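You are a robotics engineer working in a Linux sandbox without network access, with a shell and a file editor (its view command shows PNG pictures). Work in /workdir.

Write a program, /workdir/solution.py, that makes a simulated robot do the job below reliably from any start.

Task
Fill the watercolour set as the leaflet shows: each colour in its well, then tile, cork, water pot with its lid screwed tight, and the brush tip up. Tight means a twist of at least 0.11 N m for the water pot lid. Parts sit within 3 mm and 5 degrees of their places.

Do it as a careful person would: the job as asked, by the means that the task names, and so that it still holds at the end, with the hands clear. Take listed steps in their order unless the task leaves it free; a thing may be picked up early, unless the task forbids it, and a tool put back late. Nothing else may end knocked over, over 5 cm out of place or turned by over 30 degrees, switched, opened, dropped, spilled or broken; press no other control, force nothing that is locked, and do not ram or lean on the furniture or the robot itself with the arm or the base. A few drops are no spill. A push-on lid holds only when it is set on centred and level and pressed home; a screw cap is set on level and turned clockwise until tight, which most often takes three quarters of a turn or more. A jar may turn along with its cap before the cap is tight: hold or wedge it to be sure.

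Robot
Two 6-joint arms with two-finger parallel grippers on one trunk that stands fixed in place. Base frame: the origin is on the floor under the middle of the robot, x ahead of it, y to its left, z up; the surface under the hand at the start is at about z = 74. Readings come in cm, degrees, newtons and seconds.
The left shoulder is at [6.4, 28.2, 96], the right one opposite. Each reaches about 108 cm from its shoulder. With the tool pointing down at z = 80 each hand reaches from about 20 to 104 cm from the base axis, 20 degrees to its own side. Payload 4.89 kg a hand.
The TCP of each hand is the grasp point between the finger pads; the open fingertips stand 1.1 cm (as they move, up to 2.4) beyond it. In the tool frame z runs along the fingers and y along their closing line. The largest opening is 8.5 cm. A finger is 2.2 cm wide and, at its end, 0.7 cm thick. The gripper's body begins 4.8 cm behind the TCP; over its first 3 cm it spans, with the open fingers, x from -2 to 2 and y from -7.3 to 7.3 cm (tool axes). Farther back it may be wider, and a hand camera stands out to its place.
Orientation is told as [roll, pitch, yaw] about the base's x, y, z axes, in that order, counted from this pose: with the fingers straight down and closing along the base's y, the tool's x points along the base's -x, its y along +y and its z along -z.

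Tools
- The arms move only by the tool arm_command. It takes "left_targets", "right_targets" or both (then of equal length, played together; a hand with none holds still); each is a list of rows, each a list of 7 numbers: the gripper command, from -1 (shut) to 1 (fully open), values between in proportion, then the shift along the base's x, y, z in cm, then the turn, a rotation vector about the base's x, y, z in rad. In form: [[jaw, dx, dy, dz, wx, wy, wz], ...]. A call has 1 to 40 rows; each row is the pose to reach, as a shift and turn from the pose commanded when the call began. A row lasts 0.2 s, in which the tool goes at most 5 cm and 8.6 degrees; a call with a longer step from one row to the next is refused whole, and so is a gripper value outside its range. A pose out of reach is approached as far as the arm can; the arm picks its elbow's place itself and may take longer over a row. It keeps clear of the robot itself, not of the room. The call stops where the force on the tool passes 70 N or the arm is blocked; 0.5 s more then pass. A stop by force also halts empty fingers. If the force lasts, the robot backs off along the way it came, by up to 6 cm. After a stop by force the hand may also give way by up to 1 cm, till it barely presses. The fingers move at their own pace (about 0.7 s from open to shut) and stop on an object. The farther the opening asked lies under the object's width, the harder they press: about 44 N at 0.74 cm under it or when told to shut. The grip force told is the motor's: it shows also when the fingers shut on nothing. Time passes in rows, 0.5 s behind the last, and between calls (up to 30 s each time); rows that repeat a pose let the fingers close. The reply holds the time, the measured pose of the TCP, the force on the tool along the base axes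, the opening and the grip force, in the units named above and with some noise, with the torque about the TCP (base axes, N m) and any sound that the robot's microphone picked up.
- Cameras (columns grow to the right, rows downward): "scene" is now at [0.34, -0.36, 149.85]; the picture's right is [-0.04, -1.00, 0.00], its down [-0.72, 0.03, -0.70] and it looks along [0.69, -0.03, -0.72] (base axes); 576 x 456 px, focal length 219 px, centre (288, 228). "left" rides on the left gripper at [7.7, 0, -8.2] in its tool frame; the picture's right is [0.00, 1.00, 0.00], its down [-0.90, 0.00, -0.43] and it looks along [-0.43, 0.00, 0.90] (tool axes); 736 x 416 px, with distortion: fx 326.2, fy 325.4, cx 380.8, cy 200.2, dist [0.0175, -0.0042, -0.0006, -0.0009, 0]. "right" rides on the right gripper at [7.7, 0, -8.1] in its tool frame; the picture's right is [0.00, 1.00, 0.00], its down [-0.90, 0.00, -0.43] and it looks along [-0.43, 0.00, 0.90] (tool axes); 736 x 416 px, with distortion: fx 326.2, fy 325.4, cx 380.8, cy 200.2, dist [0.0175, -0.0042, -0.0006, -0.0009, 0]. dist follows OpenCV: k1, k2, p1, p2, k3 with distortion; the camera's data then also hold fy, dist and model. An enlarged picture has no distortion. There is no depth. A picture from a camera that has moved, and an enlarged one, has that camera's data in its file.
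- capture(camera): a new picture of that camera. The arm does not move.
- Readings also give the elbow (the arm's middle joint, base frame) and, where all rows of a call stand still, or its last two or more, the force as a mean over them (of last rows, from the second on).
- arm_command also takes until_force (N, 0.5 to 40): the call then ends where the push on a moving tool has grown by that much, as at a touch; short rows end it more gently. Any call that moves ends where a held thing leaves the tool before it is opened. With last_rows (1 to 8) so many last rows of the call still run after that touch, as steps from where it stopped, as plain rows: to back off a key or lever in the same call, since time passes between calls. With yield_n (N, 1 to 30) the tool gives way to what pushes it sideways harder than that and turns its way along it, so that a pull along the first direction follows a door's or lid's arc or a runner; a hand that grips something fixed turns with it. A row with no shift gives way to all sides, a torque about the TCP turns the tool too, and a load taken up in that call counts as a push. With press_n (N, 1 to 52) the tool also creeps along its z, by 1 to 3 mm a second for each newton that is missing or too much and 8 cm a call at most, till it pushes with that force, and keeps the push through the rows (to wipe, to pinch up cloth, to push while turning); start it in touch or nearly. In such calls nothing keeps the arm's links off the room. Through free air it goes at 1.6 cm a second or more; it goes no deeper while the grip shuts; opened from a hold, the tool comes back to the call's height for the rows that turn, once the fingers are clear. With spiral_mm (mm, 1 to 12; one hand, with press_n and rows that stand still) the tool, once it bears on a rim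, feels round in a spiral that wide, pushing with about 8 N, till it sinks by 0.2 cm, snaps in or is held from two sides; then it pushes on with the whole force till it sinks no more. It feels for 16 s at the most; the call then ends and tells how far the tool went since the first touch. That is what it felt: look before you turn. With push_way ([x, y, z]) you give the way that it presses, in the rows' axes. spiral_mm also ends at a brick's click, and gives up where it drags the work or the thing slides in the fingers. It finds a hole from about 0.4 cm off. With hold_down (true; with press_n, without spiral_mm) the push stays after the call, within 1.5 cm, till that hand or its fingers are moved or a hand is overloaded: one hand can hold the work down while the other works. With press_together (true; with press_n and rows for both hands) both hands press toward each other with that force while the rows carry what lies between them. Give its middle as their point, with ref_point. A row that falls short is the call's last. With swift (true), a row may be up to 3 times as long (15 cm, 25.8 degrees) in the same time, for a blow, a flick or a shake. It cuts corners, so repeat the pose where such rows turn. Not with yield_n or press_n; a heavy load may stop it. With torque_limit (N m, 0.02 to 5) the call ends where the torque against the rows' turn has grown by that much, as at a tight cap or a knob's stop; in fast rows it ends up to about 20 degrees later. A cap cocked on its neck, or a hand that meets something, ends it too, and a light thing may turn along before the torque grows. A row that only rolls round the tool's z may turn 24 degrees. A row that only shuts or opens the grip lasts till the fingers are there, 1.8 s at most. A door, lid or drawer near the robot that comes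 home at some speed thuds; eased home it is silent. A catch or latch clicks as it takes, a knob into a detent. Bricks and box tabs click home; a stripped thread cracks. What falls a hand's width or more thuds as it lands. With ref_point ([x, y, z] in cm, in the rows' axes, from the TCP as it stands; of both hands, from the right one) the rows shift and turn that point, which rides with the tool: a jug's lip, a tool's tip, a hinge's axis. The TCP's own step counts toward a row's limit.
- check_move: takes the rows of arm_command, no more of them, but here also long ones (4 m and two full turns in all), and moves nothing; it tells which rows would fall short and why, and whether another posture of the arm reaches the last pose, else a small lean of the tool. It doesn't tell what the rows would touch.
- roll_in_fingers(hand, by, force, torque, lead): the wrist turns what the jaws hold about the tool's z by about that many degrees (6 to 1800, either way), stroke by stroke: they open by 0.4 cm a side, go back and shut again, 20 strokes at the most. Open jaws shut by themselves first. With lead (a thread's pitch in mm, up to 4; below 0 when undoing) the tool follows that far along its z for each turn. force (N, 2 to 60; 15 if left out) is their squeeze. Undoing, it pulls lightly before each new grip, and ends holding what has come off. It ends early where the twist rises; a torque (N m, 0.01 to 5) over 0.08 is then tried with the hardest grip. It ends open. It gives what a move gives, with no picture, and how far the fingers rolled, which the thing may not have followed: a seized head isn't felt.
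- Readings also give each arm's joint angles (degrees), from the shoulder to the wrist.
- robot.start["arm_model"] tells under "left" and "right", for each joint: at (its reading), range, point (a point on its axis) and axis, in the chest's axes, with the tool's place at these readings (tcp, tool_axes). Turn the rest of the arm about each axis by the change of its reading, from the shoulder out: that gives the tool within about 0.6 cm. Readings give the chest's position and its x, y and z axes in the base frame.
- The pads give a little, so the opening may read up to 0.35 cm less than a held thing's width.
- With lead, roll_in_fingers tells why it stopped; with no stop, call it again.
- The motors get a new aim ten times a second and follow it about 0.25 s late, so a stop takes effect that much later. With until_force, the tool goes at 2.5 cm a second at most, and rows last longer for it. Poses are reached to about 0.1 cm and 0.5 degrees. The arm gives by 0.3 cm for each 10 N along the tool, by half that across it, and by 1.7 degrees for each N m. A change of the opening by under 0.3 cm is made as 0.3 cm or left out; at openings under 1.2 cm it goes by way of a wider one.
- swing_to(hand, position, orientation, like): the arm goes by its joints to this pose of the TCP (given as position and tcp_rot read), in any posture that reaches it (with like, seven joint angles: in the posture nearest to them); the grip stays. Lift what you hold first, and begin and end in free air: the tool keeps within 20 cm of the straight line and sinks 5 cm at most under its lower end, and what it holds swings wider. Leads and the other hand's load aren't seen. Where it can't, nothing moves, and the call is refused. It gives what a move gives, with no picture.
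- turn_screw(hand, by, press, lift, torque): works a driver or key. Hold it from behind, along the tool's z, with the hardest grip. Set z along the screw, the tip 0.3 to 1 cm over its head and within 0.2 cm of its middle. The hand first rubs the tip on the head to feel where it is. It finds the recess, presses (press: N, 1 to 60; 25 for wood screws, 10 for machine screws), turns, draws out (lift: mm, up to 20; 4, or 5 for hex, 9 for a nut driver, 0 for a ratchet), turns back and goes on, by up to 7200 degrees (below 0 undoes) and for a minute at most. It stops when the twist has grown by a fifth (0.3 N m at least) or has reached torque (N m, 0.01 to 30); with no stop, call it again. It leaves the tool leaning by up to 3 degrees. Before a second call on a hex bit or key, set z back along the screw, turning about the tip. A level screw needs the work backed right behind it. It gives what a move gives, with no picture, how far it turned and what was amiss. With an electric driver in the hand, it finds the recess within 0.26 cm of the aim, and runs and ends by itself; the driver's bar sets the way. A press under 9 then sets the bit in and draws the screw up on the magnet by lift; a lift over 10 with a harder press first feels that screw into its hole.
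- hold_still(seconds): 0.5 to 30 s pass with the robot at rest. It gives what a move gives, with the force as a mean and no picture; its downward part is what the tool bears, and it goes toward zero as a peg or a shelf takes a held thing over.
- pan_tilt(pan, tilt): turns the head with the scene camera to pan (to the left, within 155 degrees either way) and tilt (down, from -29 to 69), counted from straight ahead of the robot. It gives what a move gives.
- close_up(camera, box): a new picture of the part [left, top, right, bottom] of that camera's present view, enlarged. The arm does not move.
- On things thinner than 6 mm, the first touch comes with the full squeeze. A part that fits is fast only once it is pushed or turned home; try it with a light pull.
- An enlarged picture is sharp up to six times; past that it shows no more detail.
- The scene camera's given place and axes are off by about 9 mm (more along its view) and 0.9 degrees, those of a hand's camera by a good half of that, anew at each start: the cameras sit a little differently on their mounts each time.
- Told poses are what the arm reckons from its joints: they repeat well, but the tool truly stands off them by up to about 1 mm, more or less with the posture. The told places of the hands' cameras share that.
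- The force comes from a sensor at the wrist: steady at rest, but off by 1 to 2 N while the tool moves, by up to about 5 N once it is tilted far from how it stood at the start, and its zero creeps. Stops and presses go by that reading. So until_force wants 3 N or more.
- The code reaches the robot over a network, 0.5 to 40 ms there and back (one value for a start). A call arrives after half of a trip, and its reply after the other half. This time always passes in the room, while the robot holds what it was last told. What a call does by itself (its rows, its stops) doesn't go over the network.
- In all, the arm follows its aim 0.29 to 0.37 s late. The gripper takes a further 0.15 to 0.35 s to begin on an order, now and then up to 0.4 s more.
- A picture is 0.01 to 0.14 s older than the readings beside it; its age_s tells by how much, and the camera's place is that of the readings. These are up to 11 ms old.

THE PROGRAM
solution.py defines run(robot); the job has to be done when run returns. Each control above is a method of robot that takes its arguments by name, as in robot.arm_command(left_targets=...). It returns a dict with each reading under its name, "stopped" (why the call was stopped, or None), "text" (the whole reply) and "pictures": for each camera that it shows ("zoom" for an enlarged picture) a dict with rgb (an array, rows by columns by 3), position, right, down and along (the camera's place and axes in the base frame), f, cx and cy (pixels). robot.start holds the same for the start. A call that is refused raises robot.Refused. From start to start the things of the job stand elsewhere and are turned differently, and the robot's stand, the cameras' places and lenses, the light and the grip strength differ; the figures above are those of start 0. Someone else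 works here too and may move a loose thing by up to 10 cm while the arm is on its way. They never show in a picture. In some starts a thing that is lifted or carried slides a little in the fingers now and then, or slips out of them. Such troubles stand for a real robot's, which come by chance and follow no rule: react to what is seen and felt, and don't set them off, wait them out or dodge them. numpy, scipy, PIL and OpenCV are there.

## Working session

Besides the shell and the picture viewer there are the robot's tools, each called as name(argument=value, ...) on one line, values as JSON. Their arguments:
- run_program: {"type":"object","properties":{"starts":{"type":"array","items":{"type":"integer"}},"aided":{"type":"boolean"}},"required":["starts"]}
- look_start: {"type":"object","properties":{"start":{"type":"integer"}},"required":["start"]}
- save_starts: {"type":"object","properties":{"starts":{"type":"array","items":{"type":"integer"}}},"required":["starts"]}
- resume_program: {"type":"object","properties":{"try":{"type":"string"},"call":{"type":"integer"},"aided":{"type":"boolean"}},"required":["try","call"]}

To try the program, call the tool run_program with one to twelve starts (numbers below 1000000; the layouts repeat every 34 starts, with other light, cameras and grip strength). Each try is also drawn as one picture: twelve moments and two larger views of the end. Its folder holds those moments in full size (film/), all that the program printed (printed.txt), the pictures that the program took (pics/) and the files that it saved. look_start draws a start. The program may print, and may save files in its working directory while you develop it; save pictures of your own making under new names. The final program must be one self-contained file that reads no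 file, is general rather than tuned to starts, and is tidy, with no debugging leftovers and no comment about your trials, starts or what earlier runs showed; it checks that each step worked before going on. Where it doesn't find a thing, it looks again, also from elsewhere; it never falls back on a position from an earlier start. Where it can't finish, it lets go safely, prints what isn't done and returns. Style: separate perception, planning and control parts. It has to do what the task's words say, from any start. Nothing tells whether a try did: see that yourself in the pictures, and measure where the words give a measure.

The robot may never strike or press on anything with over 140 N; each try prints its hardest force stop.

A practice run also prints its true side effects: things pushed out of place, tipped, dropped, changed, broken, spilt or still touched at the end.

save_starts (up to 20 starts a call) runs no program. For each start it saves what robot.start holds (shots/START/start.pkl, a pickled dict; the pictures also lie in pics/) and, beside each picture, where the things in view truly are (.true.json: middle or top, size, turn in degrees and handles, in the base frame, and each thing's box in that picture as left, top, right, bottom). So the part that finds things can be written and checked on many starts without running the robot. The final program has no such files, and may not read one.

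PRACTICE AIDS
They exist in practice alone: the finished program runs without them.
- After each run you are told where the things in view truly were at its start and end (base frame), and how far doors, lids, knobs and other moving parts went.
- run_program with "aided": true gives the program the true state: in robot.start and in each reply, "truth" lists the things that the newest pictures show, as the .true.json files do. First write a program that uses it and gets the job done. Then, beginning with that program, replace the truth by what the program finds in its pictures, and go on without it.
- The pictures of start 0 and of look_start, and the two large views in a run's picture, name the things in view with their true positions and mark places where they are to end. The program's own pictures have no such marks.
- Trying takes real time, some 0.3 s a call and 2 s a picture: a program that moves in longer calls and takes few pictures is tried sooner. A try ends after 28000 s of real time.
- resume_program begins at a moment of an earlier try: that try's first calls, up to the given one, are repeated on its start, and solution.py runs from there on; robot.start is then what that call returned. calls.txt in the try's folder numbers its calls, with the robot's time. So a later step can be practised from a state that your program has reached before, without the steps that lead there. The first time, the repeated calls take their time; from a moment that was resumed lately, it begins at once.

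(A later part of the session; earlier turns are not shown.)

View /workdir/pics/m1.png

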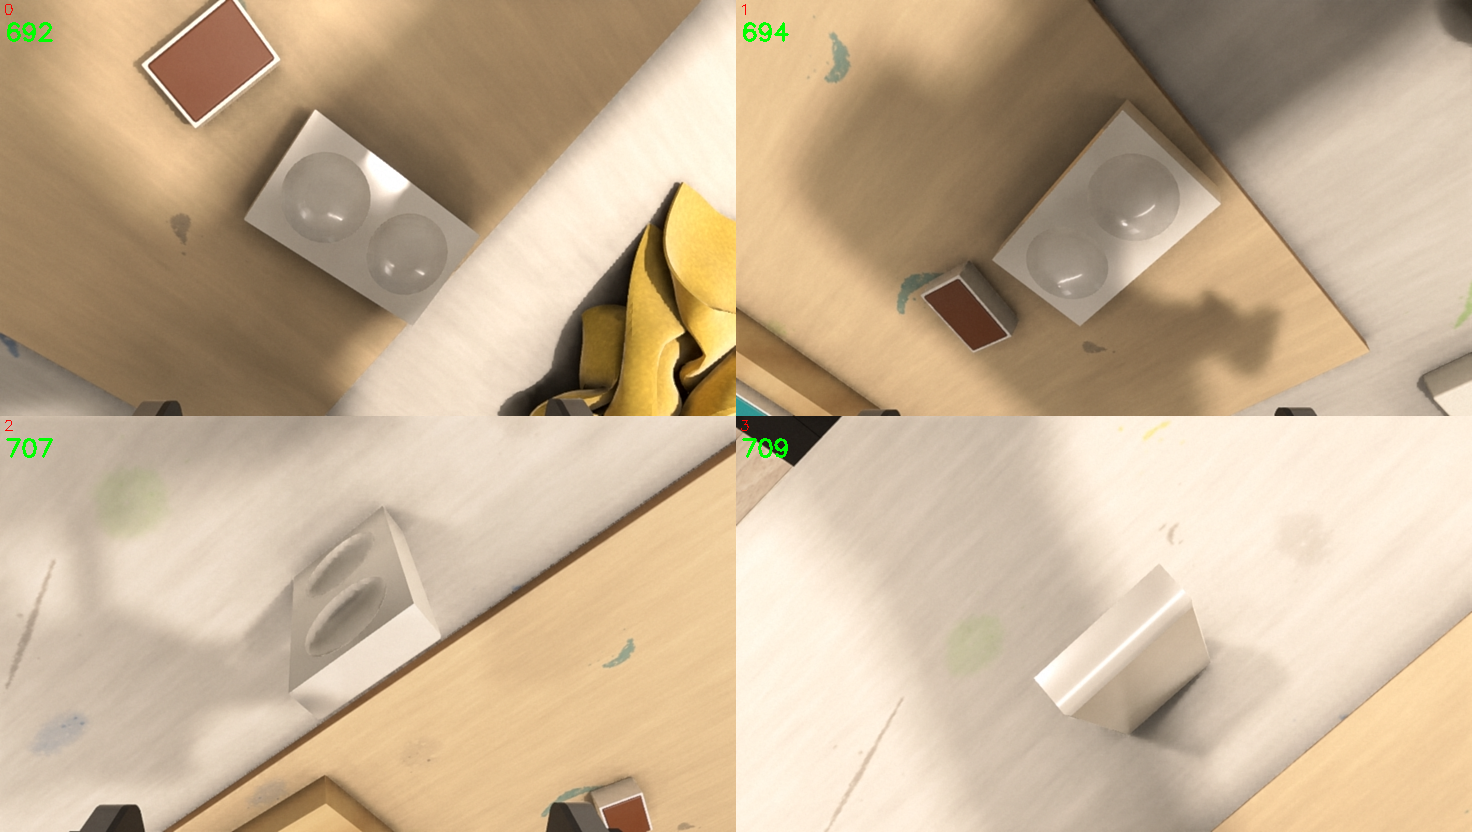

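View /workdir/pics/m.png

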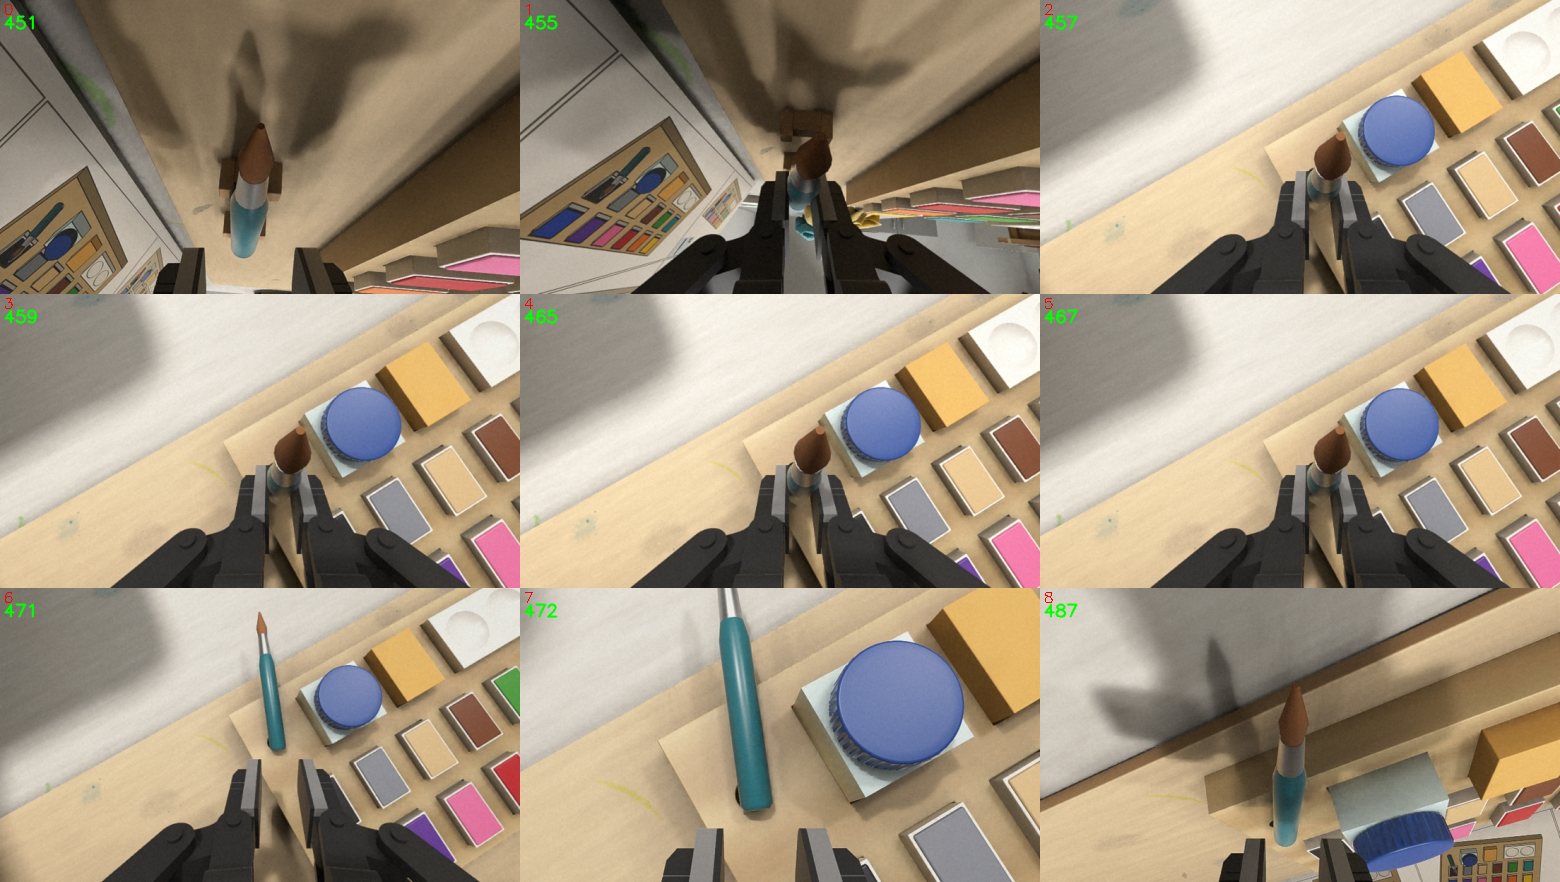

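```bash
cd /workdir && wc -l src/*.py && cat src/a_head.py src/b_geometry.py src/c_shapes.py
```

```text
    40 src/a_head.py
   116 src/b_geometry.py
   238 src/c_shapes.py
   179 src/d1_fit.py
   282 src/d2_detect.py
   126 src/d3_world.py
    85 src/e_kin.py
   354 src/f_plan.py
   160 src/g_rig.py
   532 src/h_job.py
  2112 total
"""Fills the watercolour set as its leaflet shows.

Perception fits edge models of the parts to pictures: the head camera finds them, the hand cameras
measure them. Planning picks an arm and a grip for each part, with a stop on the table where a part has to be
turned over or handed to the other arm. Control carries the part to its well, lines it up by sight, lowers it
by touch and checks that it sits.
"""

import functools
import itertools

import cv2
import numpy as np
from scipy.optimize import least_squares, linear_sum_assignment
from scipy.spatial.transform import Rotation

# --------------------------------------------------------------------------------------
# The job. The holder's frame has x toward its back row and y to the left; lengths are in cm.
# --------------------------------------------------------------------------------------

PAN_ROWS = {6.4: ("yellow", "orange", "red", "pink", "purple", "blue"),
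            0.8: ("teal", "green", "brown", "beige", "grey", "black")}
PLACES = {colour: (x, 11.0 - 4.4 * column) for x, row in PAN_ROWS.items() for column, colour in enumerate(row)}
PLACES.update(tile=(-5.6, 8.2), cork=(-5.6, -0.2), pot=(-5.6, -6.6), brush=(-5.6, -12.2))
STEPS = ("red", "orange", "yellow", "blue", "purple", "pink", "brown", "green", "teal", "black", "grey", "beige",
         "tile", "cork", "pot", "lid", "brush")

# Each paint as it shows beside the white of its pan.
PAINTS = {"yellow": (1.05, 0.88, 0.22), "orange": (1.02, 0.56, 0.20), "red": (0.82, 0.16, 0.18),
          "pink": (1.02, 0.55, 0.73), "purple": (0.46, 0.22, 0.63), "blue": (0.18, 0.29, 0.73),
          "teal": (0.14, 0.62, 0.66), "green": (0.30, 0.65, 0.22), "brown": (0.50, 0.28, 0.19),
          "beige": (0.92, 0.78, 0.55), "grey": (0.57, 0.58, 0.63), "black": (0.16, 0.16, 0.17)}

TABLE_HEIGHT = 74.0
BOARD_SIZE = (31.0, 80.0, 0.9)
HOLDER_SIZE = (19.0, 29.0, 2.2)
WELL_DEPTH = 0.7
HOLE_DEPTH = 1.7
LID_TWIST = 0.11
ATTEMPTS = 10

# --------------------------------------------------------------------------------------
# Geometry. Poses are 4 x 4 matrices; lengths are in cm.
# --------------------------------------------------------------------------------------

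X, Y, Z = np.eye(3)
TOOL_DOWN = np.diag([-1.0, 1.0, -1.0])


def unit(vector):
    vector = np.asarray(vector, float)
    return vector / np.maximum(np.linalg.norm(vector, axis=-1, keepdims=True), 1e-12)


def turn(axis, degrees):
    return Rotation.from_rotvec(unit(axis) * np.radians(degrees)).as_matrix()


def rotvec(rotation):
    return Rotation.from_matrix(rotation).as_rotvec()


def pose_of(position=(0, 0, 0), rotation=None):
    pose = np.eye(4)
    pose[:3, 3] = position
    if rotation is not None:
        pose[:3, :3] = rotation
    return pose


def inverse(pose):
    back = pose[:3, :3].T
    return pose_of(-back @ pose[:3, 3], back)


def carry(pose, points):
    """Points of the pose's frame, expressed in the frame around it."""
    return np.asarray(points, float) @ pose[:3, :3].T + pose[:3, 3]


def shifted(pose, shift):
    return pose_of(pose[:3, 3] + shift, pose[:3, :3])


def nudged(pose, step):
    """The pose after a shift (step[:3]) and a turn about its own origin (step[3:])."""
    return pose_of(pose[:3, 3] + step[:3], Rotation.from_rotvec(step[3:]).as_matrix() @ pose[:3, :3])


def step_between(start, end):
    """The step that nudges the pose `start` into the pose `end`."""
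    return np.r_[end[:3, 3] - start[:3, 3], rotvec(end[:3, :3] @ start[:3, :3].T)]


def gap_between(start, end):
    """Distance (cm) and angle (degrees) between two poses."""
    step = step_between(start, end)
    return np.linalg.norm(step[:3]), np.degrees(np.linalg.norm(step[3:]))


def angle_between(first, second):
    return np.degrees(np.arccos(np.clip(unit(first) @ unit(second), -1, 1)))


def align(source, target):
    """The smallest rotation that takes one direction into another."""
    axis = np.cross(source, target)
    if np.linalg.norm(axis) < 1e-9:
        axis = np.cross(source, X if abs(unit(source)[0]) < 0.9 else Y)
    return turn(axis, angle_between(source, target))


def heading(pose):
    return np.degrees(np.arctan2(pose[1, 0], pose[0, 0]))


def levelled(pose):
    return pose_of(pose[:3, 3], turn(Z, heading(pose)))


class Box:
    """A solid block: its pose and its half sizes."""

    def __init__(self, pose, half):
        self.pose, self.half = pose, np.asarray(half, float)

    @classmethod
    def between(cls, low, high):
        low, high = np.minimum(low, high), np.maximum(low, high)
        return cls(pose_of((low + high) / 2), (high - low) / 2)

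    def moved(self, pose):
        return Box(pose @ self.pose, self.half)

    def grown(self, margin):
        return Box(self.pose, self.half + margin)

    def local(self, points):
        return (points - self.pose[:3, 3]) @ self.pose[:3, :3]

    def corners(self):
        return carry(self.pose, np.array(list(itertools.product((-1, 1), repeat=3))) * self.half)

    def distance(self, points):
        """Signed distance of points from the surface."""
        excess = np.abs(self.local(points)) - self.half
        return np.linalg.norm(np.maximum(excess, 0), axis=-1) + np.minimum(excess.max(axis=-1), 0)

    def hides(self, eye, points):
        """Which of the points lie behind the block as seen from the eye."""
        start = self.local(eye)
        way = self.local(points) - start
        way[np.abs(way) < 1e-9] = 1e-9
        first, second = (-self.half - start) / way, (self.half - start) / way
        enter, leave = np.minimum(first, second).max(axis=1), np.maximum(first, second).min(axis=1)
        return (enter < leave) & (enter < 0.999) & (leave > 0)

# --------------------------------------------------------------------------------------
# Perception: shapes, and the edges that they show to a camera
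# --------------------------------------------------------------------------------------

class Edges:
    """Points on edges, each with the edge's direction and, if known, the way to its brighter side."""

    def __init__(self, points, tangents, bright):
        self.points, self.tangents, self.bright = points, tangents, bright

    @classmethod
    def line(cls, start, end, spacing, bright=(0, 0, 0), trim=0.12):
        start, end = np.asarray(start, float), np.asarray(end, float)
        length = np.linalg.norm(end - start)
        count = max(1, int(round((length - 2 * trim) / spacing)))
        along = trim + (np.arange(count) + 0.5) / count * (length - 2 * trim)
        way = (end - start) / length
        return cls(start + along[:, None] * way, np.tile(way, (count, 1)), np.tile(bright, (count, 1)).astype(float))

    @classmethod
    def rectangle(cls, centre, size, spacing, outside=0):
        """A level rectangle; `outside` is 1 if it is brighter outside and -1 if inside."""
        sides = []
        for axis, sign in itertools.product((0, 1), (-1, 1)):
            out, way = np.eye(3)[axis] * sign, np.eye(3)[1 - axis] * size[1 - axis] / 2
            middle = centre + out * size[axis] / 2
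            sides.append(cls.line(middle - way, middle + way, spacing, out * outside))
        return cls.join(sides)

    @classmethod
    def circle(cls, centre, radius, spacing, outside=0):
        angles = np.linspace(0, 2 * np.pi, max(12, int(2 * np.pi * radius / spacing)), endpoint=False)
        out = np.column_stack([np.cos(angles), np.sin(angles), 0 * angles])
        return cls(centre + radius * out, np.cross(Z, out), out * outside)

    @classmethod
    def join(cls, many):
        many = [cls(*np.zeros((3, 0, 3)))] + list(many)
        return cls(*(np.vstack([getattr(edges, name) for edges in many]) for name in ("points", "tangents", "bright")))

    def only(self, keep):
        return Edges(self.points[keep], self.tangents[keep], self.bright[keep])

    def moved(self, pose):
        rotation = pose[:3, :3].T
        return Edges(carry(pose, self.points), self.tangents @ rotation, self.bright @ rotation)

    def past(self, eye, boxes):
        """The edges that none of the boxes hides."""
        keep = np.ones(len(self.points), bool)
        for box in boxes:
            keep &= ~box.hides(eye, self.points)
        return self.only(keep)


class Face:
    """A flat patch of a shape that shows in one even colour: its frame (z outward) and its size."""

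    def __init__(self, centre, normal, first_axis, size, oval=False):
        self.frame = pose_of(centre, np.column_stack([first_axis, np.cross(normal, first_axis), normal]))
        self.size, self.oval = np.array(size, float), oval

    def spots(self):
        """Points well inside the patch."""
        grid = np.array(list(itertools.product((-0.3, -0.15, 0, 0.15, 0.3), repeat=2))) * self.size
        return carry(self.frame, np.column_stack([grid, np.zeros(len(grid))]))


class Block:
    """A box-shaped part with its origin in the middle of its foot. `marks` are edges drawn on its top."""

    folds = 2

    def __init__(self, size, marks=(), bright_top=False):
        self.size = np.array(size, float)
        self.body = Box(pose_of(Z * size[2] / 2), self.size / 2)
        self.boxes = [self.body]
        self.height = size[2]
        self.marks = Edges.join(marks)
        middle = Z * size[2] / 2
        self.faces = [Face(2 * middle, Z, X, size[:2]), Face(0 * middle, -Z, X, size[:2]),
                      Face(middle + X * size[0] / 2, X, Y, size[1:]), Face(middle + Y * size[1] / 2, Y, X, size[::2])]
        self.lines = []
        for first, second in ((0, 1), (0, 2), (1, 2)):
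            way = np.eye(3)[3 - first - second] * self.body.half
            for signs in itertools.product((-1, 1), repeat=2):
                normals = np.eye(3)[[first, second]] * np.array(signs)[:, None]
                centre = middle + normals.sum(axis=0) * self.body.half
                bright = -normals[0] * (bright_top and normals[1, 2] > 0)
                self.lines.append((centre, normals, Edges.line(centre - way, centre + way, 0.3, bright)))

    def edges(self, eye):
        rise = unit(eye - Z * self.size[2])[2]
        shown = [self.marks] if rise > 0.15 else []
        for centre, normals, line in self.lines:
            if (normals @ unit(eye - centre)).max() > 0.1:
                shown.append(line if rise > 0.6 else Edges(line.points, line.tangents, 0 * line.bright))
        return Edges.join(shown)


class Pan(Block):
    """A white box with a slightly raised cake of paint."""

    def __init__(self, size, cake):
        super().__init__(size, bright_top=True)
        self.height = size[2] + cake[2]
        self.cake = Box(pose_of(Z * (size[2] + cake[2] / 2)), np.array(cake) / 2)
        self.boxes = [Box(pose_of(Z * self.height / 2), (size[0] / 2, size[1] / 2, self.height / 2))]
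        self.faces[0] = Face(Z * self.height, Z, X, cake[:2])
        self.rim = Edges.rectangle(Z * size[2], (self.size[:2] + cake[:2]) / 2, 0.2)
        self.cake_sides = []
        for axis, sign in itertools.product((0, 1), (-1, 1)):
            out, way = np.eye(3)[axis] * sign, np.eye(3)[1 - axis] * cake[1 - axis] / 2
            foot, top = out * cake[axis] / 2 + Z * size[2], out * (cake[axis] / 2 - 0.03) + Z * self.height
            self.cake_sides.append((out, foot, Edges.line(foot - way, foot + way, 0.25, out - Z, trim=0.2),
                                    Edges.line(top - way, top + way, 0.25, out + Z, trim=0.2)))

    def edges(self, eye):
        rise = unit(eye - Z * self.height)[2]
        shown = [super().edges(eye).past(eye, [self.cake])]
        for out, foot, foot_line, top_line in self.cake_sides:
            facing = unit(eye - foot) @ out
            if rise > 0:
                shown.append(foot_line if facing > -0.15 else top_line)
        return Edges.join(shown)


class Round:
    """A part turned about its z axis. `profile` lists (z, radius); `rims` are the entries that show as circles."""

    folds = 24

    def __init__(self, profile, rims):
        self.profile = np.array(profile, float)
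        self.height, width = self.profile[-1, 0], 2 * self.profile[0, 1]
        self.size = np.array([width, width, self.height])
        self.body = Box(pose_of(Z * self.height / 2), self.size / 2)
        self.rims = [(index, Edges.circle(Z * self.profile[index, 0], self.profile[index, 1], 0.25)) for index in rims]
        self.boxes = [Box(pose_of(Z * (z0 + z1) / 2, turn(Z, angle)), (0.97 * max(r0, r1), 0.42 * max(r0, r1), (z1 - z0) / 2))
                      for (z0, r0), (z1, r1) in zip(self.profile, self.profile[1:]) for angle in (0, 45, 90, 135)]
        self.faces = [Face(Z * self.height, Z, X, (width, width), oval=True)]

    def edges(self, eye):
        shown = []
        for index, rim in self.rims:
            sight = unit(eye - rim.points)
            facing = (sight * np.cross(rim.tangents, Z)).sum(axis=1) > 0.25
            if index in (0, len(self.profile) - 1):
                facing |= sight[:, 2] * (1 if index else -1) > 0.2
            shown.append(rim.only(facing))
        azimuth, away = np.arctan2(eye[1], eye[0]), np.hypot(eye[0], eye[1])
        for (z0, r0), (z1, r1) in zip(self.profile, self.profile[1:]):
            cosine = (r0 + (r1 - r0) * (eye[2] - z0) / (z1 - z0)) / max(away, 1e-6)
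            if abs(cosine) < 0.8:
                for angle in azimuth + np.array([-1, 1]) * np.arccos(cosine):
                    out = np.array([np.cos(angle), np.sin(angle), 0.0])
                    shown.append(Edges.line(r0 * out + z0 * Z, r1 * out + z1 * Z, 0.25))
        return Edges.join(shown)


class Pot(Block):
    """A square block with a round, open neck."""

    folds = 4

    def __init__(self, size, height, neck_radius, mouth_radius):
        super().__init__(size)
        self.neck = Round([(size[2], neck_radius), (height, neck_radius)], rims=[1])
        self.mouth = Edges.circle(Z * height, mouth_radius, 0.25, outside=1)
        self.boxes = [self.body] + self.neck.boxes
        self.height = height
        self.faces = [self.faces[2], Face(Z * height, Z, X, (2 * mouth_radius,) * 2, oval=True)]

    def edges(self, eye):
        body = super().edges(eye).past(eye, self.neck.boxes)
        neck = self.neck.edges(eye).past(eye, [self.body.grown(-0.05)])
        return Edges.join([body, neck] + ([self.mouth] if unit(eye - Z * self.height)[2] > 0.2 else []))


class Slab:
    """A flat thing with its origin in the middle of its top, marks on it, and parts that ride on it."""

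    def __init__(self, size, marks=(), riders=()):
        self.size = size
        self.body = Box(pose_of(-Z * size[2] / 2), np.array(size) / 2)
        self.marks, self.riders = list(marks), list(riders)
        self.own = Edges.join([Edges.rectangle(np.zeros(3), size, 0.7)] + self.marks)

    def bearing(self, riders):
        return Slab(self.size, self.marks, riders)

    def edges(self, eye):
        covers = [[box.moved(pose) for box in shape.boxes] for shape, pose in self.riders]
        shown = [self.own.past(eye, [box.grown(0.25) for boxes in covers for box in boxes])]
        for shape, pose in self.riders:
            edges = shape.edges(carry(inverse(pose), eye)).moved(pose)
            shown.append(edges.only(edges.points[:, 2] > 0.5))
        return Edges.join(shown)


PAN = Pan((4.0, 2.6, 1.4), cake=(3.72, 2.32, 0.15))
TILE = Block((5.0, 8.6, 1.6), [Edges.circle(np.array([0, y, 1.6]), 1.78, 0.4) for y in (-2.09, 2.09)])
CORK = Block((5.0, 3.6, 2.2))
POT = Pot((4.6, 4.6, 3.0), height=4.1, neck_radius=1.8, mouth_radius=1.54)
LID = Round([(0, 2.14), (1.38, 2.14)], rims=[0, 1])
BRUSH = Round([(0, 0.64), (6.93, 0.64), (7.66, 0.49), (9.46, 0.4), (10.2, 0.44), (11.88, 0.03)], rims=[0, 2, 3])
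KINDS = (PAN, TILE, CORK, POT, LID, BRUSH)
SHAPES = {**dict.fromkeys(PAINTS, PAN), "tile": TILE, "cork": CORK, "pot": POT, "lid": LID, "brush": BRUSH}

BOARD = Slab(BOARD_SIZE)
HOLDER = Slab(HOLDER_SIZE,
              [Edges.circle(np.r_[place, 0], 0.69, 0.15, outside=1) if name == "brush" else
               Edges.rectangle(np.r_[place, 0], SHAPES[name].size[:2] + 0.16, 0.4, outside=1)
               for name, place in PLACES.items()])


def likenesses(shape, pose):
    """All poses in which the shape looks and fits the same."""
    return [pose @ pose_of(rotation=turn(Z, 360 * fold / shape.folds)) for fold in range(shape.folds)]


def nearest_likeness(shape, pose, other):
    """The likeness of a pose that is turned least from another pose."""
    if isinstance(shape, Round):
        return pose_of(pose[:3, 3], align(other[:3, 2], pose[:3, 2]) @ other[:3, :3])
    return min(likenesses(shape, pose), key=lambda like: gap_between(like, other)[1])


def middle_of(shape, pose):
    return carry(pose, shape.body.pose[:3, 3])


def sag_of(shape, rotation):
    """How far a shape's lowest point lies under its middle."""
    if isinstance(shape, Round):
        return abs(rotation[2, 2]) * shape.body.half[2] + np.hypot(*rotation[2, :2]) * shape.body.half[0]
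    return np.abs(rotation[2]) @ shape.body.half
```

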